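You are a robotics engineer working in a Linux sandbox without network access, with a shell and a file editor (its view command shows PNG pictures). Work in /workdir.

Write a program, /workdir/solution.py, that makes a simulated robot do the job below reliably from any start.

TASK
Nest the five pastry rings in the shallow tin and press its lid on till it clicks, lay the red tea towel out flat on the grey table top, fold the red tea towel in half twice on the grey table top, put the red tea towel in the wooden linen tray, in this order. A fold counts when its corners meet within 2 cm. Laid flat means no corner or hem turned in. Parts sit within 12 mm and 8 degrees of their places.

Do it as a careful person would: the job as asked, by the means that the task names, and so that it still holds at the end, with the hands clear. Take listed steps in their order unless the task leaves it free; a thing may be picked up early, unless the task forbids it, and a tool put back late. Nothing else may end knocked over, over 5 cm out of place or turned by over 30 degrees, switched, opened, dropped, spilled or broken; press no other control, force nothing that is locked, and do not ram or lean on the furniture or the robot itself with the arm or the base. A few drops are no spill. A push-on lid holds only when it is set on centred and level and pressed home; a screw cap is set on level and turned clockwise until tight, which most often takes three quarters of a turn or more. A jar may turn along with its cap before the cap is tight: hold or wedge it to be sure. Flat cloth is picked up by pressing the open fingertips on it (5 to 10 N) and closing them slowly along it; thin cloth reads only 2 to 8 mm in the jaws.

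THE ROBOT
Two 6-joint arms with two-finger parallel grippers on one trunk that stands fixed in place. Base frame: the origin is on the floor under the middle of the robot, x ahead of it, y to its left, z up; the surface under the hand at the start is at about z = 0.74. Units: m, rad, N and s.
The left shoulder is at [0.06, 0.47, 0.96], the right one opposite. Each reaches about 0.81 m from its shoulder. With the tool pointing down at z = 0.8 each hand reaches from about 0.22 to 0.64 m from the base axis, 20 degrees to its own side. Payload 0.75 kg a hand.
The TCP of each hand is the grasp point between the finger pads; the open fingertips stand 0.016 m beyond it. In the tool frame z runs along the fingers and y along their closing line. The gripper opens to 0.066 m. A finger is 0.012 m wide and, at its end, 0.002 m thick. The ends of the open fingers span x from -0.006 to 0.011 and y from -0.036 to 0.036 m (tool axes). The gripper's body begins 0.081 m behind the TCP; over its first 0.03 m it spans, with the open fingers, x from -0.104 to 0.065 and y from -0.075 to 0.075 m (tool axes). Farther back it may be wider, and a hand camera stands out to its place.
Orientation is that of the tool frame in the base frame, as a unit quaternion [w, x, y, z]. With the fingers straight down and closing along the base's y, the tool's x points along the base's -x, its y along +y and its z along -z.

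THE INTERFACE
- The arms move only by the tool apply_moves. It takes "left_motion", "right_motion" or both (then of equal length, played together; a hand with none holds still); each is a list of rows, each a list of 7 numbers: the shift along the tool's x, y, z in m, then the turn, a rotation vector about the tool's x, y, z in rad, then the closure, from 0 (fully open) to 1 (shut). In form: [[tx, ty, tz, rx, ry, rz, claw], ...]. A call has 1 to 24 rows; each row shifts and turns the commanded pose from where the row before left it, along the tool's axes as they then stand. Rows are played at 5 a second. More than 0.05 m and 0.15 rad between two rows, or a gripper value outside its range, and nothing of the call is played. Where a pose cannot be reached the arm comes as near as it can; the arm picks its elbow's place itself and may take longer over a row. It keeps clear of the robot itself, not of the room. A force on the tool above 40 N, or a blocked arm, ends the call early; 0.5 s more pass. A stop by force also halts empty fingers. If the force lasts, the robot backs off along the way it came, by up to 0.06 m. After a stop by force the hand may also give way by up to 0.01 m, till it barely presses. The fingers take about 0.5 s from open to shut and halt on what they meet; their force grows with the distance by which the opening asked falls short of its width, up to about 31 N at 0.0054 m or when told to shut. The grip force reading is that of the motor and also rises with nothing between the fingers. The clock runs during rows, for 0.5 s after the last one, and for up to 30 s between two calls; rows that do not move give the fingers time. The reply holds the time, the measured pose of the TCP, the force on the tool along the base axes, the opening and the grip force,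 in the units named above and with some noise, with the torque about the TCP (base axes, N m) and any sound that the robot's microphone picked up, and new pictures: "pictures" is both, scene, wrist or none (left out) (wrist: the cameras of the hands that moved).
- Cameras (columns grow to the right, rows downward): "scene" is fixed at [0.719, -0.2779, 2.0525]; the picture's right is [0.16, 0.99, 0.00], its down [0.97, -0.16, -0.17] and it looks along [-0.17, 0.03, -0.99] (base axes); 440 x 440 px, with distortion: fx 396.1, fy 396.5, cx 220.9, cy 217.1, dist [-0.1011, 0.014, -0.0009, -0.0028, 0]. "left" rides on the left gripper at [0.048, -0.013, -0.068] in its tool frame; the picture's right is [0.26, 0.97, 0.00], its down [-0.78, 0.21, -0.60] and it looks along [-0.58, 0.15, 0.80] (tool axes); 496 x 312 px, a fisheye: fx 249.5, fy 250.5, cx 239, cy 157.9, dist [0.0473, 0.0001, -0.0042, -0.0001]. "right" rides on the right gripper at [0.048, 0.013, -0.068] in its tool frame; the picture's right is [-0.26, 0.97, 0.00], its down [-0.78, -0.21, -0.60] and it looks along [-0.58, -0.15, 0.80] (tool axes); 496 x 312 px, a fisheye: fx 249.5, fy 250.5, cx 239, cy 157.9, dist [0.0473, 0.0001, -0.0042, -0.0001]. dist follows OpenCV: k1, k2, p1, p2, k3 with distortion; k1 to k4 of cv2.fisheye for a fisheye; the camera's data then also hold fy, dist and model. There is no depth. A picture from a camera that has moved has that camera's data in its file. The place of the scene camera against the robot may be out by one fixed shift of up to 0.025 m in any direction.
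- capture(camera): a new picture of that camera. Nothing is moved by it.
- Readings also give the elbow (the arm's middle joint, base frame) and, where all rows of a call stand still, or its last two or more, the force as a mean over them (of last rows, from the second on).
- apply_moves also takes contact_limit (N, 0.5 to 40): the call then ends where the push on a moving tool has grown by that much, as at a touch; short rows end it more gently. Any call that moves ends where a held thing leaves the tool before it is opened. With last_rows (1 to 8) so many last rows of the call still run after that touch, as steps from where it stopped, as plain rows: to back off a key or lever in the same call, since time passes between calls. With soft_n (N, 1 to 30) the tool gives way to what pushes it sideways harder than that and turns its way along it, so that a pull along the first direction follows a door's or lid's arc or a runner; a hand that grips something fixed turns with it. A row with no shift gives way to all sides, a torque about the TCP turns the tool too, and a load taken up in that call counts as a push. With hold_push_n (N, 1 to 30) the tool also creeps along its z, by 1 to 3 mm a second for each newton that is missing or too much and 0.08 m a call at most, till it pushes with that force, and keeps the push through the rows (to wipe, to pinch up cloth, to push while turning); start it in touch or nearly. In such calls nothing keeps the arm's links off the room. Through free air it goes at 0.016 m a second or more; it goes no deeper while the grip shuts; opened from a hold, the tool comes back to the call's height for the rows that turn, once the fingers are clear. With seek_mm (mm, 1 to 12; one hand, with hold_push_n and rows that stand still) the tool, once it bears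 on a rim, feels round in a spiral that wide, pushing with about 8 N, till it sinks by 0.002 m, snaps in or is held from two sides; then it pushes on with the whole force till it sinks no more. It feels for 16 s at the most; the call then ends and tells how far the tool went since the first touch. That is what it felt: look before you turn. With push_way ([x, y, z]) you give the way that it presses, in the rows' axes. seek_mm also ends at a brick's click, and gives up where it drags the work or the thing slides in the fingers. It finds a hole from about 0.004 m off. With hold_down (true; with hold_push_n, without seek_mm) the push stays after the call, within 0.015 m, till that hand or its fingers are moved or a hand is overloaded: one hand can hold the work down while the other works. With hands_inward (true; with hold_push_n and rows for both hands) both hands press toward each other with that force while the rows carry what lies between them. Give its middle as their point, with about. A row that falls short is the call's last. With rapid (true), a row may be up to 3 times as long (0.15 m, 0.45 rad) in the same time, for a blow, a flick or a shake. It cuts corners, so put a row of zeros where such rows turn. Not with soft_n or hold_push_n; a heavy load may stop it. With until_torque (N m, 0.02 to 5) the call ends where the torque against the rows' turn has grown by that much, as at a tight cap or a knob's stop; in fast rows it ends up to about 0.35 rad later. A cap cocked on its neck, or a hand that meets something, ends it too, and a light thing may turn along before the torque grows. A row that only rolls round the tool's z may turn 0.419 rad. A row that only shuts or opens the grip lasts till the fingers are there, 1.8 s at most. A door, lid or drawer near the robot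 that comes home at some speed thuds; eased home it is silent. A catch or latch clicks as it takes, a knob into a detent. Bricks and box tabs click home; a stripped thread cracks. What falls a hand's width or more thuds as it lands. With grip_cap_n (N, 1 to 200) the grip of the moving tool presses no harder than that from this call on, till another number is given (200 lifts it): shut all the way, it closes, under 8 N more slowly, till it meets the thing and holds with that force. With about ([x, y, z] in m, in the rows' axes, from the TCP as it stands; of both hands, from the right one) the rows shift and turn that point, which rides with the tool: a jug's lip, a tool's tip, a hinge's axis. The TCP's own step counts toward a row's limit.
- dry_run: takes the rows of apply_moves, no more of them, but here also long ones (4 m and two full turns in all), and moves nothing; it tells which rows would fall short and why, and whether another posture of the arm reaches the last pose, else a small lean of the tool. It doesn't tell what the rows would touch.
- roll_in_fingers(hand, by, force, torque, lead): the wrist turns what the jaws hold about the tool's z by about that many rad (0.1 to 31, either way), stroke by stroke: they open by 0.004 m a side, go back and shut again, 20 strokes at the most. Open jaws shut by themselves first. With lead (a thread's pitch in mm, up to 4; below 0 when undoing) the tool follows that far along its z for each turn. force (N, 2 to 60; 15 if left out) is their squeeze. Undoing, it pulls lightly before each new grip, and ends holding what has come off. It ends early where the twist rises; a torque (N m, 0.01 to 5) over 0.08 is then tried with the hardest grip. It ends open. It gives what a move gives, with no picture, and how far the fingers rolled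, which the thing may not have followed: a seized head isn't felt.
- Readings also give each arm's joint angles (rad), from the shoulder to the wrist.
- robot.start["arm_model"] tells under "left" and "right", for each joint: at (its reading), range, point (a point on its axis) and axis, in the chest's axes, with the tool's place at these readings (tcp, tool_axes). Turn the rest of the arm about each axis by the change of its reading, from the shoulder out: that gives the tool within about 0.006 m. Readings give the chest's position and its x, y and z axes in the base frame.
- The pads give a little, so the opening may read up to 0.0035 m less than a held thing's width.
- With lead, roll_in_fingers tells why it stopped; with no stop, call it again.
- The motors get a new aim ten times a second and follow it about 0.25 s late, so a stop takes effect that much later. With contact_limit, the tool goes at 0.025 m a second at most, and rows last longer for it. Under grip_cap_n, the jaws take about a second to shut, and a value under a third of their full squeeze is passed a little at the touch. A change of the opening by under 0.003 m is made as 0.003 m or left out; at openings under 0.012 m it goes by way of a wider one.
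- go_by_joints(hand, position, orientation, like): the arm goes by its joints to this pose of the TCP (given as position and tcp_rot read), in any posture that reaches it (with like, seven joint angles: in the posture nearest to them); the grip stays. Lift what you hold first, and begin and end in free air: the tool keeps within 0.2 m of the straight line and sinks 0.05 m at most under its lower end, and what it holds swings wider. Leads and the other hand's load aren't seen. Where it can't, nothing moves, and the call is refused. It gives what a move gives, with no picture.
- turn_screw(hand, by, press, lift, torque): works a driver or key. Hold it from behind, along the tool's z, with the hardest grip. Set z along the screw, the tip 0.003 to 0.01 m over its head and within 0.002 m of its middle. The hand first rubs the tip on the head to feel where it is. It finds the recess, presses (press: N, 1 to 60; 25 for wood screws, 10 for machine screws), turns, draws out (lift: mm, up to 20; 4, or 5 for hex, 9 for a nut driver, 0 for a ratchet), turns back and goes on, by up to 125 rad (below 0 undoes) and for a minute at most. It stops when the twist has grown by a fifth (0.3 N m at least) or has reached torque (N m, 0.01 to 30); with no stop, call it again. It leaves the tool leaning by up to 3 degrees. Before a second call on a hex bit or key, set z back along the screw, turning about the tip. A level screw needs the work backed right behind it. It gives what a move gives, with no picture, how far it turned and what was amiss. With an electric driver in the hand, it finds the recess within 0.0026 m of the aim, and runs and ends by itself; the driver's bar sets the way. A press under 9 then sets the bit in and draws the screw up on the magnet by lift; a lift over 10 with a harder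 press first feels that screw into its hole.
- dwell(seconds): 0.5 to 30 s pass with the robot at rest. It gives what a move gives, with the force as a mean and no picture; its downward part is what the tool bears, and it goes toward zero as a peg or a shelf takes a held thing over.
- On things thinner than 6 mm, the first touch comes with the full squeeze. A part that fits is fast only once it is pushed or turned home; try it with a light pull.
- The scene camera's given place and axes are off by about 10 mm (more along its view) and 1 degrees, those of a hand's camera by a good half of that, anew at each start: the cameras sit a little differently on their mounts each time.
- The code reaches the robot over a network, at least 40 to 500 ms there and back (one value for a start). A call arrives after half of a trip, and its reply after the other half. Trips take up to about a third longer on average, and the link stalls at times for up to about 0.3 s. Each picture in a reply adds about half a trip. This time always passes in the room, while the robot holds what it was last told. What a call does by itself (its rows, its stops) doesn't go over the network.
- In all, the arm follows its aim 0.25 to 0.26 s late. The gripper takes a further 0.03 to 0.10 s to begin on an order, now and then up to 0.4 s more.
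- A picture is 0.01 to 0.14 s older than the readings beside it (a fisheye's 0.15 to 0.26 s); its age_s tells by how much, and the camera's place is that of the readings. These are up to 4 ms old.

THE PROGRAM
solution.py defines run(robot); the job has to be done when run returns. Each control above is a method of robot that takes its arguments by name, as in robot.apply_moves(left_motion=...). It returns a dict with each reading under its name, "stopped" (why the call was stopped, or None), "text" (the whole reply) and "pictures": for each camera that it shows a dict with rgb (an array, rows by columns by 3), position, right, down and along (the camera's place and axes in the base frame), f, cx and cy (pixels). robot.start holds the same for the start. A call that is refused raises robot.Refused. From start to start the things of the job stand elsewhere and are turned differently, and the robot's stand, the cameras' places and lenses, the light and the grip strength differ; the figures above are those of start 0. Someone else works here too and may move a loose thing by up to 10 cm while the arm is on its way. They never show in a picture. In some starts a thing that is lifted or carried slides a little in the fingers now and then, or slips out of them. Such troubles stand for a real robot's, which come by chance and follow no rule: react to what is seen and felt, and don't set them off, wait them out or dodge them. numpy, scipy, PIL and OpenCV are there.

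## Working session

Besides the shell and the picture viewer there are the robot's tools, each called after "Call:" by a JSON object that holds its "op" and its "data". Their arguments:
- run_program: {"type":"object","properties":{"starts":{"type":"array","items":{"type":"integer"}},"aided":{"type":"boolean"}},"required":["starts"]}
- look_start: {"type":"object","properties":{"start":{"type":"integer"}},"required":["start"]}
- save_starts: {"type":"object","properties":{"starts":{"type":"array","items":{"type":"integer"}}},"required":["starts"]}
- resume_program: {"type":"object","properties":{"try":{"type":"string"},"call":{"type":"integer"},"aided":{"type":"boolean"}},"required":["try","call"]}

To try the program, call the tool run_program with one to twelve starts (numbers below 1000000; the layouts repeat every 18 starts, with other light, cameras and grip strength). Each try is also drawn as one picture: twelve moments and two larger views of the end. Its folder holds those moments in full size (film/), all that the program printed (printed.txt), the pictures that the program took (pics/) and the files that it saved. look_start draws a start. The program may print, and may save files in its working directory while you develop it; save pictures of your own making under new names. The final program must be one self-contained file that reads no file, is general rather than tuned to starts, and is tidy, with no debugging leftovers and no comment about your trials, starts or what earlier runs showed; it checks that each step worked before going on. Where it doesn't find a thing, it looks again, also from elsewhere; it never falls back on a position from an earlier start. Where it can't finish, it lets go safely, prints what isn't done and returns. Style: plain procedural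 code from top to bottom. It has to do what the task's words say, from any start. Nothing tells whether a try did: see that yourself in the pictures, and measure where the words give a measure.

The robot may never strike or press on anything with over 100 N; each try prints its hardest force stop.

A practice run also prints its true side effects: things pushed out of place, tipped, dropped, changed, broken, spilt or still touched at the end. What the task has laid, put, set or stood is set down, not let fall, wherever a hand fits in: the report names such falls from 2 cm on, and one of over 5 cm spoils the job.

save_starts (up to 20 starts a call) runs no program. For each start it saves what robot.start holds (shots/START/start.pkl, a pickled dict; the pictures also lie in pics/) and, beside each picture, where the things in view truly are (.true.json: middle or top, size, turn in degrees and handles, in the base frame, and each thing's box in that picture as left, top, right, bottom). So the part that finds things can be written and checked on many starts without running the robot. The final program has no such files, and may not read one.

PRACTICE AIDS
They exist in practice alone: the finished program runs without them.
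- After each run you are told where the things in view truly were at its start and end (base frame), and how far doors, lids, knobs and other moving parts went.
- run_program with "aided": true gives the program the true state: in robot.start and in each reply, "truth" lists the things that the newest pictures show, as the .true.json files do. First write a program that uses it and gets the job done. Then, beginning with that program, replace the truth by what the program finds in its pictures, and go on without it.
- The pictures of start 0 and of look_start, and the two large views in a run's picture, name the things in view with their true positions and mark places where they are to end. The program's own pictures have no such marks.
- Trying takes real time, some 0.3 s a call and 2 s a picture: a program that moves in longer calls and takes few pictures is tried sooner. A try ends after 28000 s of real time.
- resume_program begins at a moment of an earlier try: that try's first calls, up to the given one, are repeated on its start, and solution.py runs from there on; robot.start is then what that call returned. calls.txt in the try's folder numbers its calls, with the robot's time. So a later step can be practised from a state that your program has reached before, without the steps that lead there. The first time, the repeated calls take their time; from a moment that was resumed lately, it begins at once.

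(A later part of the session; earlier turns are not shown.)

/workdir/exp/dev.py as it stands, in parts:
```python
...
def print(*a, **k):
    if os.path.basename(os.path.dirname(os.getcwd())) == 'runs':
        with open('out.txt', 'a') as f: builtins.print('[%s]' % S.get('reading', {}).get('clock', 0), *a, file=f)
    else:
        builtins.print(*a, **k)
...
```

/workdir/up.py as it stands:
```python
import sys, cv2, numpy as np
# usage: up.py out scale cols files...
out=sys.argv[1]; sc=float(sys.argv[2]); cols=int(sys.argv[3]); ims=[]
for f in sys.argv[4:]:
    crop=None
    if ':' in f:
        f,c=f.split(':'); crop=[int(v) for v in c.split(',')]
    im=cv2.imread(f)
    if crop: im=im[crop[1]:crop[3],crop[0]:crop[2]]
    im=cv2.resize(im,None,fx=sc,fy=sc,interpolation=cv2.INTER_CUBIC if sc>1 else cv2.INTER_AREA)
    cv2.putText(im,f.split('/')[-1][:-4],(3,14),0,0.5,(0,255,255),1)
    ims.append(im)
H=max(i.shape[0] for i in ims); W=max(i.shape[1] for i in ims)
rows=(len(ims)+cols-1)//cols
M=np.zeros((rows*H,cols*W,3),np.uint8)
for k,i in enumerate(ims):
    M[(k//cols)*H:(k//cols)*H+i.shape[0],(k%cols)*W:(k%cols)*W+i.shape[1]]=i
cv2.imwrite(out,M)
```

View /workdir/v/a.png

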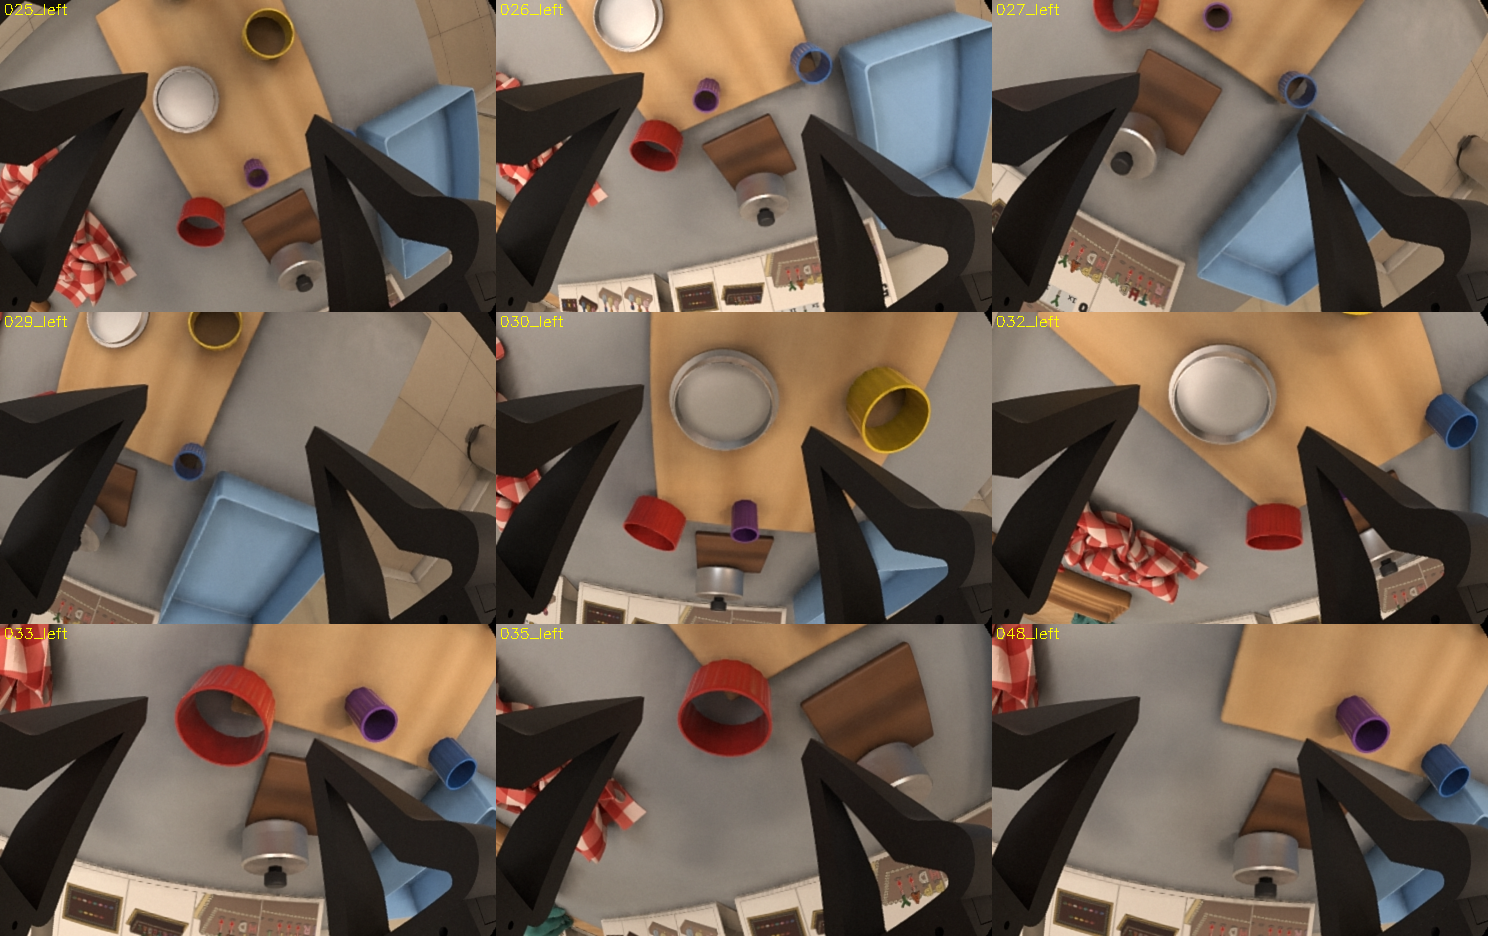

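```bash
cd /workdir; P=runs/131_start73/film; python3 -c "
import cv2; print(cv2.imread('$P/05_105s.png').shape)"; python3 up.py v/a.png 1 2 $P/04_87s.png $P/05_105s.png $P/06_117s.png $P/07_139s.png; cat exp/dev.py | head -120; cat exp/full.py; cat exp/e76.py
```

```text
(400, 640, 3)


# ---- development harness
import pickle, time, os
np.set_printoptions(precision=4, suppress=True, linewidth=200)
LOG = []
_call = call
def call(control, **arguments):
    if S['reading']['clock'] > S.get('limit', 1e9): raise RuntimeError('time limit')
    S.setdefault('heard', '')
    reply = _call(control, **arguments)
    if reply.get('heard'): print('HEARD', reply['heard'])
    if control != 'capture':
        S['n'] = S.get('n', 0) + 1
    LOG.append(dict(control=control, n=S.get('n', 0), r={k: v for k, v in reply.items() if k != 'text'}, cmd=dict(S['command']), claw=dict(S['claw']), tag=S.get('tag', '')))
    return reply
def save(name='state'):
    pickle.dump({k: v for k, v in S.items() if k != 'robot'}, open(name + '.pkl', 'wb'))
    print('saved', name, 'at call', S.get('n'), 'clock', S['reading']['clock'])
def savelog():
    pickle.dump(LOG, open('log.pkl', 'wb'))
def restore(robot, path):
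    S.update(pickle.load(open(path, 'rb')))
    S['robot'] = robot
    S['reading'] = {**S['reading'], **robot.start}
def show(h, p=None, tag=''):
    P, R = tool(h)
    r = S['reading']
    print(tag, h, r['clock'], 'at', P, '' if p is None else 'err %s' % np.round((P - p) * 1000, 1), 'F', r[h + '_contact_force'], 'gap', gap(h), r[h + '_grip_force'])
def truth():
    r = call('capture', camera='scene')
    return {t['name']: t for t in r['truth']}
def start_number():
    return int(os.getcwd().split('start')[-1].split('_')[0])
def quick(robot):
    begin(robot)
    path = '/workdir/cal/%d.pkl' % start_number()
    if os.path.exists(path):
        S.update(pickle.load(open(path, 'rb')))
        return False
    S['views'] = survey()
    pickle.dump({k: S[k] for k in ('errors', 'mount', 'fingers', 'views')}, open(path, 'wb'))
    return True
def towel_truth(tag=''):
    t = truth().get('red tea towel')
    if t is None:
        print(tag, 'towel not in view'); return None
    c = np.array(t['own_corners'])
    print(tag, 'towel', c.round(3).tolist(), 'open', t['lies_open'], 'top', t['top_z'], 'sides', norm(c - np.roll(c, -1, 0)).round(3), {k: v for k, v in t.items() if k not in ('own_corners', 'corners', 'name', 'box', 'lies_open', 'top_z', 'centre')})
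    return c
import builtins, sys
def print(*a, **k):
    if os.path.basename(os.path.dirname(os.getcwd())) == 'runs':
        with open('out.txt', 'a') as f: builtins.print('[%s]' % S.get('reading', {}).get('clock', 0), *a, file=f)
    else:
        builtins.print(*a, **k)
def rejoin(robot, folder):
    restore(robot, '/workdir/runs/%s/state.pkl' % folder)
    log = pickle.load(open('/workdir/runs/%s/log.pkl' % folder, 'rb'))
    entry = [l for l in log if l['control'] != 'capture' and l['r'].get('clock', 0) <= robot.start['clock'] + 0.01][-1]
    S['command'], S['claw'], S['adrift'] = dict(entry['cmd']), dict(entry['claw']), set()
    S['reading'] = {**S['reading'], **entry['r'], **robot.start}
    print('rejoined at', entry['r']['clock'], robot.start['clock'])
def tname(n): return {'tin':'shallow tin','lid':'deep tin lid'}.get(n,n+' pastry ring')
def trace(what, name, pose, score, views, *more):
    T = {t['name']: t for t in S['reading'].get('truth', [])}.get(tname(name))
    print(what, name, 'score %.2f' % score, 'foot', (pose[0] * 1000).round(1), 'tilt %.1f' % degrees_between(pose[1], UP), '' if T is None else 'true %s %s' % (((middle_of(name, pose) - T['centre']) * 1000).round(), T['tilt']), *more)
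    S.setdefault('trace', []).append(dict(what=what, name=name, pose=pose, score=score, clock=S['reading']['clock'], others=others_than(name), held=S['held'], views=[{k: v[k] for k in v if k not in ('tint', 'shade', 'free', 'with held', *RINGS)} for v in views]))
def save(name='state'):
    slim = lambda v: {k: v[k] for k in v if k not in ('tint', 'shade', 'free', 'with held', *RINGS)}
    pickle.dump({k: ([slim(x) for x in v] if k in ('views', 'pics', 'over') else v) for k, v in S.items() if k != 'robot'}, open(name + '.pkl', 'wb'))
    print('saved', name, 'at call', S.get('n'), 'clock', S['reading']['clock'])
def keep_chart(plan, corners=()):
    views = S.get('charted'); views = views if isinstance(views, list) else [views]
    P = plan['points']; best = np.zeros(P.shape[:2]); im = np.zeros(P.shape[:2] + (3,), np.uint8)
    for v in views:
        uv = project(v, P); d = v['place'] - P; w = ((sample(v['free'], uv) > 0.99) + 1e-3) * d[..., 2] / norm(d) ** 3
        m = w > best; im[m] = sample(v['rgb'], uv)[m]; best = np.maximum(best, w)
    im = im[:, :, ::-1].copy(); c = (plan['cloth'] > 0.55).astype(np.uint8)
    im[(c - cv2.erode(c, disc(1))) > 0] = (0, 255, 0)
    for tip, way, sc in corners:
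        for an in (way - 45, way + 45):
            cv2.line(im, *[tuple((((q[:2] - P[0, 0, :2]) / plan['step'])[::-1]).round().astype(int).tolist()) for q in (tip, tip + 0.05 * level(an))], (255, 255, 0), 1)
    im = np.ascontiguousarray(im[::-1, ::-1])
    cv2.putText(im, '%d ' % S['reading']['clock'] + ' '.join('%.2f' % c[2] for c in corners), (3, 14), 0, 0.45, (0, 255, 255), 1)
    S.setdefault('charts', []).append(im)
def prepare(robot):
    quick(robot)
    S['grey'] = {h: table_tint([v for v in S['views'] if v['hand'] == h]) for h in HANDS}
    for v in S['views']: develop(v)
def towel_truth(tag=''):
    if 'truth' not in S['robot'].start: return None
    t = truth().get('red tea towel')
    if t is None:
        print(tag, 'towel not in view'); return None
    c = np.array(t['own_corners'])
    print(tag, 'towel', c.round(3).tolist(), 'open', t['lies_open'], 'top', t['top_z'])
    return c
def skip_rings():
    S['board'] = find_slab(BOARD, S['views'], (0.1, -0.1), (0.7, 0.5))
    import json, glob
    for f in glob.glob('/workdir/shots/%d/pics/*.true.json' % (start_number() % 18)) + glob.glob('/workdir/shots/%d/pics/*.true.json' % (start_number() % 18 + 18)):
        for t in json.load(open(f))['things']:
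            if t['name'] == 'shallow tin': S['things']['tin'] = (np.array(t['centre']), UP)
def save(name='state'):
    slim = lambda v: {k: v[k] for k in v if k not in ('tint', 'shade', 'free', 'with held', *RINGS)}
    pickle.dump({k: ([slim(x) for x in v] if k in ('views', 'pics', 'over') else v) for k, v in S.items() if k not in ('robot', 'charted')}, open(name + '.pkl', 'wb'))
    print('saved', name, 'at call', S.get('n'), 'clock', S['reading']['clock'])
def pairs(tag):
    if 'truth' not in S['robot'].start: return None
    t = truth().get('red tea towel')
    if t is None: print(tag, 'not seen'); return
    c = np.array(t['own_corners']); mm = lambda v: (v * 1000).round().astype(int).tolist()
    print(tag, 'A-D', mm(c[0] - c[3]), 'B-C', mm(c[1] - c[2]), 'C', mm(c[2]), 'D', mm(c[3]), 'top', t['top_z'], 'open', t['lies_open'], 'spread', round(1000 * max(norm(a - b) for a in c for b in c)))
    S.setdefault('pairs', []).append((tag, S['reading']['clock'], c, {h: tips(h) for h in HANDS}))
    return c
def mark(name):
    print('MARK', name, S['reading']['clock'])
import traceback
mm = lambda v: (np.asarray(v) * 1000).round().astype(int).tolist()

def cache_calibration():
    pickle.dump({k: S[k] for k in ('errors', 'mount', 'fingers', 'views')}, open('cal.pkl', 'wb'))
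_run = run
def run(robot):
    S['limit'] = 1150; S['variant'] = start_number() % 2; S['pics'] = []
    try:
        _run(robot)
    except Exception:
        print('Error', traceback.format_exc()[-700:])
    save(); savelog()
def run(robot):
    prepare(robot); S['limit'] = 560; S['variant'] = start_number() % 2; S['pics'] = []
    try:
        skip_rings(); S['views'] = []; clear_lane()
        corners = spread_towel(); mark('flat')
        put_away(*second_fold(*first_fold(corners)))
        print('DONE')
    except Exception:
        print('Error', traceback.format_exc()[-500:])
    save(); savelog()
```

View /workdir/v/a.png

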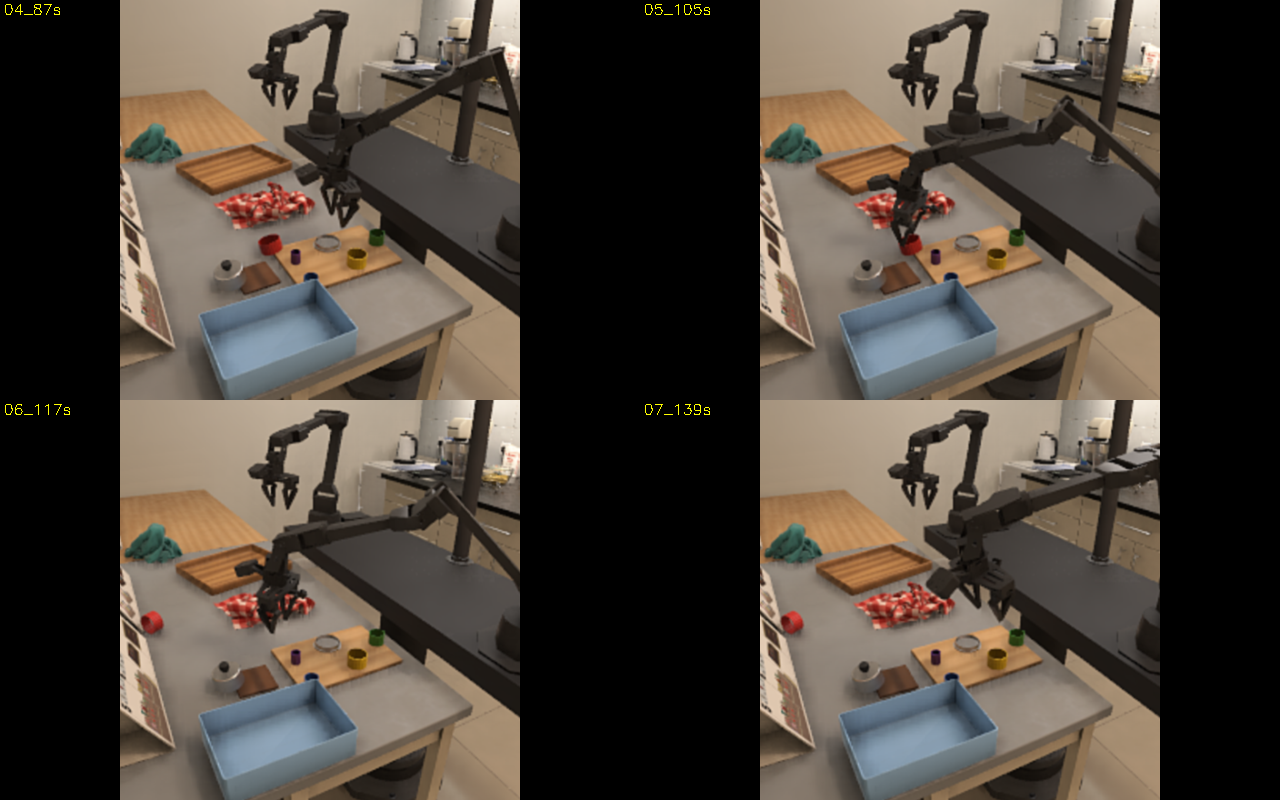

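```bash
cd /workdir; cat src/85_fold.py; cat src/90_run.py
```

```text
# ---------------------------------------------------------------- folding the towel and putting it away

LEAN = {'left': -25, 'right': 10}       # how far the fingertips swing outward as they lay a corner down


def take_over(starts, ends, ahead, marks, **options):
    """Take the held corners through marks (share of the way, height) from their starts toward their ends.
    The hands turn as the corners do."""
    reply = travel({h: [laying_pose(h, at_height(starts[h] + share * (ends[h] - starts[h]), TABLE + z), ahead, share)
                        for share, z in marks] for h in HANDS}, speed=0.12, **options)
    check_hold()
    return reply


def laying_pose(h, point, ahead, share=1.0):
    yaws = [ahead + S['facing'][h] + twist * SIDE[h] * share for twist in (90, 80, 70)]
    return leaning(h, point, yaws, ahead + 45 * SIDE[h], LEAN[h] * share, S['tilt'][h])


def within(h, corner, ahead, back, inward):
    """The point so far back from a far corner, and so far toward the other one."""
    return corner - back * level(ahead) - inward * level(ahead + 90 * SIDE[h])


def draw_in(length, roll):
    """Lift the held edge toward the robot until nearly half of the towel hangs; the hands roll to keep its hem up.
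    Returns the heading of the fold, where the hands are, where the far corners should be and the marks of the way there."""
    across = at_height(tips('left') - tips('right'), 0)
    ahead, middle, rise = heading(across) - 90, (tips('left') + tips('right')) / 2, 0.625 * length - 0.054
    back = middle - (min(tips(h)[0] for h in HANDS) - 0.215) * level(ahead)
    S['tilt'] = {h: roll - np.degrees(np.arcsin(tool(h)[1][2, 0])) for h in HANDS}
    marks = [at_height(middle + share * (back - middle), TABLE + z * rise) for share, z in ((0.5, 0.5), (1, 1), (1, 0.77))]
    travel({h: [laying_pose(h, place + SIDE[h] * (across / 2 + 0.002 * unit(across)), ahead, 0) for place in marks] for h in HANDS},
           speed=0.15)
    check_hold()
    pairs('drawn in'); mark('drawn in')  # dev
    starts = {h: tips(h) for h in HANDS}
    corners = {h: at_height(within(h, starts[h], ahead, -0.64 * length, -0.032), CLOTH_TOP) for h in HANDS}
    return ahead, starts, corners, [(0.25, 0.72 * rise), (0.5, 0.59 * rise), (0.78, 0.09), (0.94, 0.048)]


def set_down(ends, ahead, height):
    """The right hand pins its corner while the left one lets go; then it opens, combs its corner out and pats it flat."""
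    out = {h: level(ahead + 45 * SIDE[h]) for h in HANDS}
    settle_both({h: laying_pose(h, at_height(ends[h], TABLE + z), ahead) for h, z in zip(HANDS, (0.027, height + 0.009))},
                within=0.002, speed=0.06)
    pairs('over'); mark('over')  # dev
    bear_down({'right': laying_pose('right', at_height(ends['right'], TABLE + height), ahead)}, 3)
    pairs('pinned')  # dev
    work_jaws(['left'], [0.03] * 4)
    pairs('left open')  # dev
    p, R = tool('left')
    travel({'left': [(p + 0.025 * out['left'] + 0.014 * UP, R), (p + 0.03 * out['left'] + 0.07 * UP, R)]}, speed=0.08)
    pairs('left gone')  # dev
    pairs('down'); mark('down'); print('pin off', mm(tips('right') - at_height(ends['right'], TABLE)))  # dev
    p, R = open_outward({'right': out['right']}, 0.036)['right']
    pairs('opened')  # dev
    settle('right', p + 0.007 * UP, R, within=0.002, tries=2, speed=0.06)
    pairs('eased')  # dev
    move('right', p + 0.007 * UP + 0.033 * out['right'], R, speed=0.05)
    pairs('combed')  # dev
    bear_down({'right': (p + 0.033 * out['right'], R)}, 4)
    move('right', tool('right')[0] + 0.06 * UP, R)


def first_fold(corners):
    """Take the near edge of the flat towel over to the far one."""
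    S['tag'] = 'fold 1'  # dev
    near = grip_corners({h: (corners[k], -45 * SIDE[h], 0) for k, h in enumerate(HANDS)}, {'left': -135, 'right': 135})
    end, side = match_print(S['close up']['right'], near['right'], 45, [(0, 0), (0, 0.5), (0.5, 0), (0.5, 0.5)], 0.01)[2]
    S['stripes'] = end, 0.5 - side
    print('stripes', end, side); pairs('scraped 1'); mark('scraped 1')  # dev
    ahead, starts, far, marks = draw_in(TOWEL[0], 6)
    tails = {'left': (0.046, 0.025), 'right': (0.053, 0.044)}
    reply = take_over(starts, {h: within(h, far[h], ahead, *tails[h]) for h in HANDS}, ahead, marks[:3], rest=2, pictures='wrist')
    keep('half over fold 1', [look(h, reply) for h in HANDS]); pairs('half over')  # dev
    fits = {h: match_print(look(h, reply), far[h], ahead - 135 * SIDE[h], [stripes], 0.04)
            for h, stripes in zip(HANDS, ((0.5 - end, 0.5 - side), (side, 0.5 - end)))}
    print('far corners', [('%.3f' % fits[h][0], mm(fits[h][1]), mm(fits[h][1] - far[h])) for h in HANDS])  # dev
    surer = min(HANDS, key=lambda h: fits[h][0])
    if abs(norm(fits['left'][1] - fits['right'][1]) - TOWEL[1]) < 0.025:
        far = {h: fits[h][1] for h in HANDS}
    else:
        far = {h: far[h] + fits[surer][1] - far[surer] for h in HANDS}
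    ends = {h: within(h, far[h], ahead, *tails[h]) for h in HANDS}
    across = ends['left'] - ends['right']
    excess = max(0, norm(across) - norm(starts['left'] - starts['right']) - 0.002)
    ends = {h: ends[h] - SIDE[h] * excess / 2 * unit(across) for h in HANDS}
    print('excess', mm(excess), 'span', mm(norm(across)))  # dev
    take_over(starts, ends, ahead, marks[3:])
    set_down(ends, ahead, 0.005)
    pairs('FOLD1'); mark('fold 1'); S['tag'] = 'after 1'  # dev
    see_corners({h: (far[h], ahead - 135 * SIDE[h], 0) for h in HANDS})  # dev
    return check_fold((far['left'] + far['right']) / 2 - TOWEL[0] / 4 * level(ahead), ahead, TOWEL * [0.5, 1])


def find_folded(guess, ahead):
    """The middle of the folded towel, the heading of its edges that lies nearest to ahead, and its size."""
    rest_hand('left')
    views = table_views([(guess[0] + 0.05, guess[1] + 0.03, 20), (guess[0] - 0.05, guess[1] - 0.03, 0)], 0.33)
    keep('folded', views)  # dev
    outline = towel_outline(chart(views, guess - 0.26, guess + 0.26, TABLE + 0.008, 0.002))
    (x, y), size, angle = cv2.minAreaRect((1000 * outline[:, :2]).astype(np.float32))
    quarter = round((ahead - angle) / 90)
    size = np.array(size)[::-1 if quarter % 2 else 1] / 1000
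    print('folded', round(x), round(y), size, angle + 90 * quarter)  # dev
    return np.array([x / 1000, y / 1000, CLOTH_TOP]), angle + 90 * quarter, size


def check_fold(guess, ahead, size):
    """The middle and the heading of a towel that should now be folded to this size."""
    middle, ahead, found = find_folded(guess, ahead)
    if np.abs(found - size).max() > 0.07:
        raise Trouble('the towel did not fold in half')
    return middle, ahead


def turn_folded(middle, ahead, goal, way, slant, radius):
    """Turn the folded towel on the table until its heading ahead has become way, and bring its middle near a goal.
    The fingertips press it so far from its middle, on a line that slants by so much from that heading."""
    for _ in range(3):
        turn_on_table(middle, goal, 1.08 * (way - ahead), np.clip(ahead + slant, 50, 160), radius)
        middle, found, size = find_folded(goal, way)
        ahead = found if size[0] < size[1] else found + 90 * np.sign(ahead - way)
        pairs('turned')  # dev
        if abs(ahead - way) < 12 and norm(middle - goal) < 0.04:
            return middle, ahead, size
    raise Trouble('the folded towel could not be turned')


def second_fold(middle, ahead):
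    """Turn the doubled towel so that its right edge is near, and take that over to the far one."""
    S['tag'] = 'fold 2'  # dev
    middle, across, size = turn_folded(middle, ahead, np.array([0.45, S['lane'] + 0.045, CLOTH_TOP]), -82, 149, 0.105)
    mark('turned')  # dev
    ahead = across + 90
    grip_corners({h: (middle - size[1] / 2 * level(ahead) - SIDE[h] * size[0] / 2 * level(across) + 0.005 * UP * (h == 'left'),
                      ahead - 45 * SIDE[h], -30) for h in HANDS}, {'left': -135, 'right': -45})
    pairs('scraped 2'); mark('scraped 2')  # dev
    ahead, starts, far, marks = draw_in(TOWEL[1], 0)
    reply = take_over(starts, {h: within(h, far[h], ahead, 0.033, 0.032) for h in HANDS}, ahead, marks[:2], rest=2, pictures='wrist')
    view, guess = look('right', reply), far['right'] + 0.003 * UP
    keep('half over fold 2', [look(h, reply) for h in HANDS]); pairs('half over')  # dev
    outer = corner_in(view, guess, ahead + 135, guess[2])[0]
    upper = match_print(view, outer, ahead + 135, [S['stripes']], 0.015)[1]
    print('far corner 2', mm(outer), 'from guess', mm(outer - guess), 'upper', mm(upper - outer))  # dev
    corner = (outer + upper) / 2
    shift = within('right', corner, ahead, 0.0225, 0.025) - starts['right']
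    ends = {h: starts[h] + shift for h in HANDS}
    take_over(starts, ends, ahead, marks[2:])
    set_down(ends, ahead, 0.008)
    stack('FOLD2'); mark('fold 2'); S['tag'] = 'after 2'  # dev
    see_corners({'right': (corner, ahead + 135, 0)})  # dev
    return check_fold(at_height(within('right', corner, ahead, TOWEL[1] / 4, TOWEL[0] / 4), CLOTH_TOP), ahead, TOWEL[::-1] / 2)


def restore_tray():
    """Draw the tray back by as much as it was drawn aside. Returns it."""
    tray = find_tray()
    home = tray[0][1] + S['drawn']
    for _ in range(3):
        if abs(S['drawn']) < 0.015:
            break
        draw_tray(tray, S['drawn'])
        tray = find_tray()
        S['drawn'] = home - tray[0][1]
    return tray


def in_tray(tray):
    """Whether the towel lies within the tray's walls."""
    views = table_views([(tray[0][0], tray[0][1] + 0.04, 0), (tray[0][0] - 0.04, tray[0][1] + 0.1, 25)], 0.33)
    keep('tray', views[:1])  # dev
    outline = towel_outline(chart(views, tray[0] - 0.4, tray[0] + 0.4, TABLE + 0.015, 0.002))
    print('in tray by', mm(np.percentile(inside(tray, outline), [0, 1])))  # dev
    return np.percentile(inside(tray, outline), 1) > 0.0


def put_away(middle, ahead):
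    """Turn the towel's spine to the tray, draw the tray back, and take the towel over its wall by the spine."""
    h, width, spare = 'right', 0.058, 0.004
    way = np.clip((find_tray()[1] + 90) % 180, 80, 100)
    middle, inward, size = turn_folded(middle, ahead, np.array([0.41, S['lane'] + 0.05, CLOTH_TOP]), way, 52, 0.095)
    stack('spun'); mark('spun')  # dev
    tray = restore_tray()
    yaw = (tray[1] + 90) % 180 - 90
    end = tray[0] - 0.072 * level(yaw + 90)
    for _ in range(4):
        middle, inward, size = find_folded(middle, inward)
        if not scrape({h: pinching_pose(h, middle - (size[0] / 2 + spare - width / 2) * level(inward), inward, -90)},
                      {h: level(inward)}, width):
            release([h])
            continue
        stack('gripped'); mark('gripped'); snap('gripped', h)  # dev
        start = tips(h)
        length = (start - end) @ level(yaw + 90)
        marks = [(min(0.3, length - 0.02), 0.035, 0), (min(0.24, length - 0.04), 0.07, 15), (0.165, 0.07, 25),
                 (0.12, 0.04, 25), (0.07, 0.03, 20), (0, 0.022, 5)]
        travel({h: [leaning(h, at_height(end + short / length * (start - end), TABLE + z), [yaw], yaw - 90, lean)
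                    for short, z, lean in marks if short < length or not short]}, speed=0.1)
        stack('laid')  # dev
        work_jaws([h], [0.05] * 4)
        travel({h: [(tool(h)[0] + 0.08 * UP, tool(h)[1])]}, speed=0.1)
        stack('TRAY'); mark('in tray')  # dev
        if in_tray(tray):
            return
        middle = (middle + tray[0] * [1, 1, 0] + CLOTH_TOP * UP) / 2
    raise Trouble('the folded towel would not go into the tray')


# ---------------------------------------------------------------- the job

def look_around():
    """Calibrate the arms on pictures of the table, and find the things on the board."""
    views = survey()
    S['views'] = views  # dev
    S['grey'] = {h: table_tint([view for view in views if view['hand'] == h]) for h in HANDS}
    cache_calibration()  # dev
    fly('right', (np.array([0.3, -0.35, 1.0]), hand_axes(20)), 1.0, claw=0)
    take_stock([develop(view) for view in views])


def leave_safely():
    """Put down what the hands hold and draw the tray back."""
    if S['held']:
        set_aside()
    elif any(map(has_cloth, HANDS)):
        put_cloth_down()
    if abs(S['drawn']) > 0.03:
        rest_hand('left')
        restore_tray()


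def run(robot):
    begin(robot)
    to_do = ['nest the rings', 'press the lid on', 'lay the towel flat', 'fold it twice', 'put it in the tray']
    try:
        look_around()
        nest_rings()
        to_do.pop(0)
        close_tin()
        to_do.pop(0)
        mark('lid on')  # dev
        clear_lane()
        corners = spread_towel()
        to_do.pop(0)
        middle, ahead = first_fold(corners)
        middle, ahead = second_fold(middle, ahead)
        to_do.pop(0)
        put_away(middle, ahead)
        print('DONE')  # dev
    except (Trouble, robot.Refused, ValueError) as trouble:
        print('Error', traceback.format_exc()[-600:])  # dev
        print(f'Stopped because {trouble}. Not done: {", ".join(to_do)}.')
        try:
            leave_safely()
        except (Trouble, robot.Refused, ValueError) as trouble:
            print(f'Things could not be left tidy because {trouble}.')
    for h in HANDS:
        rest_hand(h)
```

```bash
cd /workdir; cat src/70_cloth.py
```

```text
# ---------------------------------------------------------------- seeing the towel

TOWEL = np.array([0.51, 0.35])
CHECK = 0.039               # one red and one white stripe of its print
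CLOTH_TOP = TABLE + 0.003


def cloth_pixels(view, points, step):
    """For points of a level plane: whether this picture shows them, and whether it shows the towel there."""
    uv = project(view, points)
    t, light = sample(view['tint'], uv), np.exp(sample(view['shade'], uv)[..., 1]) - 25
    redness = cv2.GaussianBlur(t[..., 0] + 0.6 * t[..., 1], (0, 0), 0.0008 / step)
    seen = sample(view['free'], uv) > 0.99
    red = cv2.morphologyEx(((redness > 0.33) & seen & (t[..., 1] > -0.45)).astype(np.uint8), cv2.MORPH_OPEN, disc(1))
    near = seen & (cv2.dilate(red, disc(int(0.022 / step))) > 0)
    grey = near & (np.abs(redness) < 0.04)
    table = np.percentile(light[grey], 60) if grey.any() else 0
    pale = near & (redness > 0.05) & (t[..., 1] > -0.17) & (light > 1.06 * table)
    cloth = cv2.morphologyEx(((red > 0) | pale).astype(np.uint8), cv2.MORPH_CLOSE, disc(int(0.004 / step)))
    cloth = cv2.morphologyEx(ndimage.binary_fill_holes(cloth).astype(np.uint8), cv2.MORPH_OPEN, disc(int(0.002 / step)))
    dark = cv2.dilate(((light < 0.45 * table) & (cloth == 0)).astype(np.uint8), disc(2))
    return seen & (dark == 0), cloth


def chart(views, low, high, z=CLOTH_TOP, step=0.001):
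    """A map of a level plane: 1 on the towel, 0 off it and 0.5 where no picture tells."""
    points = plane(low, high, z, step)
    total, weights = 0.5e-9, 1e-9
    for view in views:
        seen, cloth = cloth_pixels(view, points, step)
        ray = view['place'] - points
        weight = seen * (ray[..., 2] / norm(ray) ** 3) ** 2
        total, weights = total + weight * cloth, weights + weight
    return dict(points=points, step=step, cloth=(total / weights).astype(np.float32))


def on_chart(plan, points):
    return sample(plan['cloth'], ((points[..., :2] - plan['points'][0, 0, :2]) / plan['step'])[..., ::-1], 0.5)


def find_corner(plan, guess, inward, radius=0.04):
    """The towel's corner near this place that opens about this way: its tip, its middle heading and a score."""
    plan = dict(plan, cloth=cv2.GaussianBlur(plan['cloth'], (0, 0), 0.0015 / plan['step']))
    along = np.arange(0.004, 0.05, 0.003)[:, None]

    def score(tip, first, last):
        total = 0
        for way, side in ((first, 90), (last, -90)):
            hem = tip[..., None, :] + along * level(way)
            for offset in (0.003, 0.012, -0.003, -0.012):
                total = total + np.sign(offset) * on_chart(plan, hem + offset * level(way + side)).mean(-1) / 4
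        return total

    tips = plane(guess - radius, guess + radius, plan['points'][0, 0, 2], 0.003).reshape(-1, 3)
    ways = inward + np.arange(-48, 49, 8)
    scores = np.array([score(tips, way - 45, way + 45) for way in ways])
    i, j = np.unravel_index(scores.argmax(), scores.shape)
    start = np.r_[1000 * tips[j, :2], ways[i] - 45, ways[i] + 45]
    fit = minimize(lambda x: 2e-4 * (x[3] - x[2] - 90) ** 2 - score(at_height(x / 1000, 0), x[2], x[3]), start,
                   method='Nelder-Mead', options=dict(initial_simplex=np.r_[[start], start + 3 * np.eye(4)], xatol=0.1))
    keep_chart(plan, [(at_height(fit.x / 1000, tips[0, 2]), fit.x[2:].mean(), -fit.fun)])  # dev
    return at_height(fit.x / 1000, tips[0, 2]), fit.x[2:].mean(), -fit.fun


def match_print(view, guess, inward, choices, radius):
    """The corner whose checks fit the picture best: its misfit, its tip and its first stripes.
    choices: for both hems, anticlockwise, whether the first stripe along the other one is red (0) or white (0.5)."""
    step, size = 0.001, 0.06
    points = plane(guess - radius - size, guess + radius + size + step / 2, guess[2], step)
    pixels = project(view, points)
    seen = (sample(view['free'], pixels) > 0.99).astype(np.float32)
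    red = np.clip(sample(view['tint'][..., 0] + 0.6 * view['tint'][..., 1], pixels) / 0.5, 0, 1.4)
    patch = plane((-size, -size), (size + step / 2,) * 2, 0, step)
    best = (np.inf,)
    for way in inward + np.arange(-12, 13, 3):
        u, v = (patch @ level(way + side) for side in (-45, 45))
        window = ((np.minimum(u, v) > -0.015) & (np.maximum(u, 0) + np.maximum(v, 0) < size) & (norm(patch) < size))
        for stripes in choices:
            a, b = ((w / CHECK + first) % 1 < 0.5 for w, first in zip((u, v), stripes))
            model = (0.2 + 0.8 * (a | b) + 0.4 * (a & b)) * (np.minimum(u, v) > 0)
            model = cv2.GaussianBlur(model.astype(np.float32), (0, 0), 1)
            misfit = sum(cv2.matchTemplate(seen * image, window.astype(np.float32) * kernel, cv2.TM_CCORR)
                         for image, kernel in ((red ** 2 - 0.15, 1), (red, -2 * model), (1, model ** 2)))
            misfit = 0.15 + misfit / window.sum()
            i, j = np.unravel_index(misfit.argmin(), misfit.shape)
            if misfit[i, j] < best[0]:
                best = (misfit[i, j], points[i + len(patch) // 2, j + len(patch) // 2], stripes)
    return best


def towel_outline(plan):
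    """The points of the largest patch of towel on a map."""
    labels, count = ndimage.label(plan['cloth'] > 0.6)
    sizes = np.bincount(labels.ravel())[1:]
    if not count or sizes.max() * plan['step'] ** 2 < 0.01:
        raise Trouble('the towel was not found')
    return plan['points'][labels == 1 + sizes.argmax()]


def outermost(points, way):
    return points[np.argmax(points @ level(way))]


def blunt(outline, inward, step):
    """Whether the corner that opens this way is cut off, as it is with its tip tucked under."""
    depths = [outline @ level(inward + turn) for turn in (-20, -10, 0, 10, 20)]
    return max(np.sum(depth < depth.min() + 0.012) for depth in depths) * step ** 2 > 0.00061


def find_back(views):
    """How far ahead the table top is clear: up to the first shadow and edge that run across it."""
    points = plane((0.66, -0.32), (0.86, 0.04), TABLE, 0.002)
    shade = mosaic(views, points, lambda view: view['shade'][..., 2])
    edges = np.median(np.abs(shade[4:] - shade[:-4]) * (shade[4:] * shade[:-4] > 0), axis=1)
    return points[2 + np.argmax(np.r_[edges[:-1] > 0.045, True]), 0, 0] + 0.018


# ---------------------------------------------------------------- handling cloth

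PAD = np.array([PAD_X, 0.0, TIP])       # the middle between the fingertips, in the tool's axes
REST = {'left': (np.array([0.30, 0.24, 0.97]), hand_axes(-40)), 'right': (np.array([0.30, -0.40, 0.97]), hand_axes(20))}


def tips(h):
    p, R = tool(h)
    return p + R @ PAD


def posed(point, R):
    """The tool pose with the fingertips at this point."""
    return point - R @ PAD, R


def leaning(h, point, yaws, toward, lean, tilt=0):
    """The tool pose with the fingertips at this point and swung toward a heading, in the first of the yaws that suits.
    Across that, the hand has as nearly this tilt as the arm allows."""
    R = rot(np.radians(lean) * np.cross(level(toward), UP))
    return handiest(h, [(abs(more) / 20 + abs(yaw - yaws[0]) / 8, posed(point, R @ hand_axes(yaw, tilt + more)), [])
                        for more in range(-40, 50, 5) for yaw in yaws])


def reaching(h, point, yaw, room=0.1):
    """The tool pose with the fingertips at this point and this heading, leaning no more than the joints' room needs."""
    outward, best = level(heading(point - shoulder(h))), (-np.inf, None)
    near = norm((point - shoulder(h))[:2]) < 0.6 and point[0] < 0.3
    for tilt in np.radians(np.arange(0, 112, 2)):
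        z = np.sin(tilt) * (level(180) if near and point[2] < 0.9 else outward) - np.cos(tilt) * UP
        y = unit(np.cross(level(yaw), z))
        R = np.array([np.cross(y, z), y, z]).T
        best = max(best, (slack(h, point - R @ PAD, R), (point - R @ PAD, R)), key=lambda choice: choice[0])
        if best[0] > room:
            break
    return best[1]


def rest_hand(h):
    fly(h, REST[h], 0.9, claw=0)


def overhead_pose(h, point, distance, yaw):
    """A pose from which the hand's camera sees a point as nearly from straight above as the arm allows."""
    choices = []
    for turn in (0, -20, 20, -40, 40):
        for tilt in range(-25, 41, 5):
            R = hand_axes(yaw + turn, tilt)
            choices.append((abs(turn) / 40 + (tilt + 25) / 20, (viewing(h, point, R, distance), R), []))
    return handiest(h, choices)


def look_from(poses):
    reply = fly_both(poses, 0.83, claw=0, rest=3, pictures='wrist')
    return {h: look(h, reply) for h in poses}


def corner_in(view, guess, inward, z=CLOTH_TOP):
    S['charted'] = view  # dev
    return find_corner(chart([view], guess - 0.11, guess + 0.11, z), guess, inward)


def see_corners(guesses):
    """Each hand looks closely at a corner, given as (place, heading inward, heading of the hand)."""
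    S['close up'] = look_from({h: overhead_pose(h, place + 0.02 * level(inward), 0.19, yaw)
                               for h, (place, inward, yaw) in guesses.items()})
    keep(S.get('tag'), S['close up'].values())  # dev
    return {h: corner_in(S['close up'][h], place, inward, place[2]) for h, (place, inward, _) in guesses.items()}


def bear_down(poses, force):
    """Lower the aims below these poses until each tool bears so many newtons more than in free air.
    The soft joints would let the fingertips slide away from the shoulder, so the aims also come in."""
    aims, lowering = {h: p.copy() for h, (p, R) in poses.items()}, list(poses)
    for _ in range(10):
        travel({h: [(aims[h], poses[h][1])] for h in lowering}, speed=0.07)
        for h in list(lowering):
            missing = min(force + 3.5 - S['reading'][h + '_contact_force'][2], 8)
            outward = at_height(aims[h] - shoulder(h), 0)
            step = -missing * (0.0006 * unit(outward) + (0.0002 + 0.003 * outward @ outward) * UP)
            if missing >= 1.5 and h not in S['adrift']:
                aims[h] = aims[h] + step - 0.6 * at_height(tips(h) - poses[h][0] - poses[h][1] @ PAD, 0)
                continue
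            lowering.remove(h)
            if missing < -7:
                print('backing off', h, missing)  # dev
                aims[h] = aims[h] + step / 2
                play({h: [(S['command'][h][0] + step / 2, S['command'][h][1])]})
        if not lowering:
            break
    return aims


def slide(strokes, force=5):
    """Press the shut fingertips on the cloth and draw it along the table, each hand from a start to an end."""
    ways = {h: [reaching(h, start + t * (end - start), 0) for t in (0.0, 0.5, 1.0)] for h, (start, end) in strokes.items()}
    fly_both({h: (way[0][0] + 0.03 * UP, way[0][1]) for h, way in ways.items()}, 0.81, claw=1)
    aims = bear_down({h: way[0] for h, way in ways.items()}, force)
    travel({h: [(p + aims[h] - way[0][0], R) for p, R in way[1:]] for h, way in ways.items()}, speed=0.08)
    travel({h: [(tool(h)[0] + 0.04 * UP, tool(h)[1])] for h in ways})


def work_jaws(hands, widths):
    """Take the fingers through these openings, one a row. The hands stir a little so that no row waits."""
    stirs = [0.001 * (k % 2) * UP for k in range(len(widths))][::-1]
    play({h: [(S['command'][h][0] + stir, S['command'][h][1]) for stir in stirs] for h in hands},
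         {h: [claw_for(w) for w in widths] for h in hands})


def squeeze(hands):
    """Fingers that halt early on cloth are opened a little and shut again until they hold it firmly."""
    for _ in range(3):
        weak = [h for h in hands if S['reading'][h + '_grip_force'] < 14]
        if not weak:
            break
        work_jaws(weak, [max(0.0035, *(gap(h) + 0.0005 for h in weak))] * 2)
        work_jaws(weak, [0.0] * 2)


def has_cloth(h):
    return 0.0008 < gap(h) < 0.012


def pinching_pose(h, point, inward, side):
    """The fingertips round this point, closing along a heading; the hand leans along the ridge if it has to."""
    choices = []
    for tilt in range(-40, 46, 5):
        p, R = posed(point, hand_axes(inward + side, tilt))
        choices.append((abs(tilt) / 20, (p, R), [p - 0.012 * UP, p - [0.02, 0, 0]]))
    return handiest(h, choices)


def fingertips(h, inward):
    """The ends of the outer and the inner finger."""
    across = tool(h)[1][:, 1] * np.sign(tool(h)[1][:, 1] @ inward) * (gap(h) / 2 + 0.001)
    return tips(h) - across, tips(h) + across


def rocked(pose, inward, angle):
    """A pose turned about its fingertips; a positive angle lowers the outer finger."""
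    R = rot(angle * np.cross(inward, UP)) @ pose[1]
    return pose[0] + (pose[1] - R) @ PAD, R


def set_fingers(poses, inward, width, force):
    """Press the open fingertips down so that both bear. Returns by how much the inner one stands higher."""
    def rock(angles):
        play({h: [rocked(S['command'][h], inward[h], angle)] for h, angle in angles.items()})
        return {h: np.array(fingertips(h, inward[h]))[:, 2] for h in poses}

    fly_both({h: (p + 0.045 * UP, R) for h, (p, R) in poses.items()}, 0.81, claw=claw_for(width))
    settle_both({h: (p + 0.025 * UP, R) for h, (p, R) in poses.items()})
    bear_down(poses, force)
    on_outer = rock({h: 0.06 for h in poses})
    heights = rock({h: -0.12 for h in poses})
    steps = {h: heights[h][1] - on_outer[h][0] for h in poses}
    for _ in range(4):
        misses = {h: (steps[h] + 0.0002 + heights[h][0] - heights[h][1]) / (width + 0.002) for h in poses}
        if max(np.abs(list(misses.values()))) < 0.005:
            break
        heights = rock(misses)
    return steps


def scrape(poses, inward, width):
    """Pinch up all layers at an edge: the inner finger pins them, the outer one pushes their hems along the table.
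    Returns whether every hand holds cloth."""
    steps = set_fingers(poses, inward, width, 7)
    pins = {h: fingertips(h, inward[h])[1] for h in poses}
    start, lead = dict(S['command']), {h: 0.003 * inward[h] for h in poses}
    widths = np.linspace(width, 0.012, 11)
    for first in (1, 6):
        paths = {}
        for h in poses:
            step = np.clip(steps[h], 0.0, 0.005)
            paths[h] = [rocked((start[h][0] + lead[h] + inward[h] * (width - w) / 2, start[h][1]), inward[h],
                               step / (max(w, 0.016) + 0.002) - step / (width + 0.002)) for w in widths[first:first + 5]]
            paths[h].append((paths[h][-1][0] - 0.001 * UP, paths[h][-1][1]))
        if 'force' in str(play(paths, {h: [claw_for(w) for w in widths[first - 1:first + 5]] for h in poses})['stopped']):
            return False
        for h in poses:
            lead[h] = lead[h] + 0.7 * ((pins[h] - fingertips(h, inward[h])[1]) @ inward[h]) * inward[h]
    play({h: [path[-2], path[-1]] for h, path in paths.items()}, {h: [1, 1] for h in poses})
    squeeze(poses)
    S['adrift'].clear()
    travel({h: [posed(tips(h) + 0.025 * UP, R)] for h, (p, R) in poses.items()}, speed=0.08)
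    print('scraped', mm(list(steps.values())), [(h, gap(h), S['reading'][h + '_grip_force']) for h in poses])  # dev
    return all(has_cloth(h) for h in poses)


def grip_corners(guesses, facing):
    """Both hands pinch up a near corner across its diagonal. Returns the corners as they lay."""
    width = 0.054
    for nearest in (0.232, 0.222, 0.215, 0.215, 0.215, 0.215):
        found = see_corners(guesses)
        print('corners', S.get('tag'), seen(found)); pairs(S.get('tag'))  # dev
        corners = {h: at_height(found[h][0], CLOTH_TOP) for h in HANDS}
        ways = {h: np.clip(found[h][1], guesses[h][1] - 20, guesses[h][1] + 20) for h in HANDS}
        guesses = {h: (at_height(corners[h], guesses[h][0][2]), *guesses[h][1:]) for h in HANDS}
        too_near = {h: corners[h] + 0.05 * level(ways[h]) for h in HANDS if corners[h][0] < nearest}
        if min(score for _, _, score in found.values()) < 0.45:
            continue
        if too_near:
            slide({h: (start, start + [0.255 - corners[h][0], 0, 0]) for h, start in too_near.items()})
        elif scrape({h: pinching_pose(h, corners[h] + (width / 2 - 0.004) * level(ways[h]), ways[h], facing[h] + 45 * SIDE[h])
                     for h in HANDS}, {h: level(ways[h]) for h in HANDS}, width):
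            S['facing'] = facing
            return corners
        else:
            release()
    raise Trouble('a corner of the towel could not be pinched up')


def turn_on_table(middle, goal, turn, line, radius):
    """Two fingertips press the folded towel on a line through its middle, and turn it while that slides to a goal."""
    def pose(h, t):
        across = line + t * turn
        place = at_height(middle + [1 - (1 - t) ** 2, t ** 3, 0] * (goal - middle), CLOTH_TOP)
        return reaching(h, place + SIDE[h] * (radius + min(0.002, 0.01 * t)) * level(across), across - 100 + 20 * SIDE[h])

    fly_both({h: (pose(h, 0)[0] + 0.04 * UP, pose(h, 0)[1]) for h in HANDS}, 0.81, claw=1)
    stages = np.linspace(0, 1, int(abs(turn) / 35) + 2)
    for first, last in zip(stages, stages[1:]):
        ways = {h: [pose(h, t) for t in np.linspace(first, last, 5)] for h in HANDS}
        aims = bear_down({h: way[0] for h, way in ways.items()}, 6)
        travel({h: [(p + aims[h] - way[0][0], R) for p, R in way[1:]] for h, way in ways.items()}, speed=0.08)
    travel({h: [(tool(h)[0] + 0.04 * UP, tool(h)[1])] for h in HANDS})


def holding_poses(marks, half, room):
    """Poses of both hands that hold an edge, for marks (x, y, z and the heading across the edge) of its middle."""
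    return {h: [reaching(h, np.array(middle) + half * level(ahead + 90 * SIDE[h]), ahead + S['facing'][h], room)
                for *middle, ahead in marks] for h in HANDS}


def check_hold():
    if not all(has_cloth(h) for h in HANDS):
        raise Slip('the towel slipped out of the fingers')


def carry(marks, half, room=0.1, **options):
    """Take the edge that both hands hold through these marks, the hands ending twice half apart."""
    across = tips('left') - tips('right')
    marks = np.array([[*(tips('left') + tips('right')) / 2, heading(across) - 90], *marks])
    dense = np.concatenate([np.linspace(a, b, int(max(norm(b[:3] - a[:3]) / 0.04, abs(b[3] - a[3]) / 15)) + 2)[1:]
                            for a, b in zip(marks, marks[1:])])
    travel(holding_poses(dense, half, room), **{'speed': 0.2, **options})
    check_hold()


def sweep(marks, half, room):
    """Take the held edge through these marks quickly, one a row."""
    paths = {}
    for h, poses in holding_poses(marks, half, room).items():
        q = [read_joints(h)] + [joints_for(h, *pose) for pose in poses]
        paths[h] = [forward(h, b + friction_lead(h, b, (b - a) / 0.01)) for a, b in zip(q, q[1:])]
    play(paths, rapid=True)


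def open_outward(outward, width):
    """Open the jaws by the outer fingers alone while the inner ones stay. Returns the poses that this leads to."""
    across = {h: tool(h)[1][:, 1] * np.sign(tool(h)[1][:, 1] @ way) for h, way in outward.items()}
    ends = {h: (tool(h)[0] + width / 2 * across[h], tool(h)[1]) for h in outward}
    widths = np.linspace(0, width, 6)[1:]
    play({h: [(S['command'][h][0] + w / 2 * across[h], S['command'][h][1]) for w in widths] for h in outward},
         {h: [claw_for(w) for w in (*widths[1:], width)] for h in outward})
    return ends


def release(hands=HANDS):
    jaws({h: 0.05 for h in hands}, rows=3)
    travel({h: [(tool(h)[0] + 0.08 * UP, tool(h)[1])] for h in hands}, speed=0.12)


def put_cloth_down():
    """Lower whatever cloth the hands still hold to the table, toward the robot, and let it go."""
    for h in filter(has_cloth, HANDS):
        place = tips(h)
        low = np.array([max(0.27, place[0] - place[2] + TABLE), place[1], TABLE + 0.045])
        travel({h: routes({h: tool(h)}, {h: reaching(h, low, S['facing'][h])})[h]}, speed=0.15)
    release()
```

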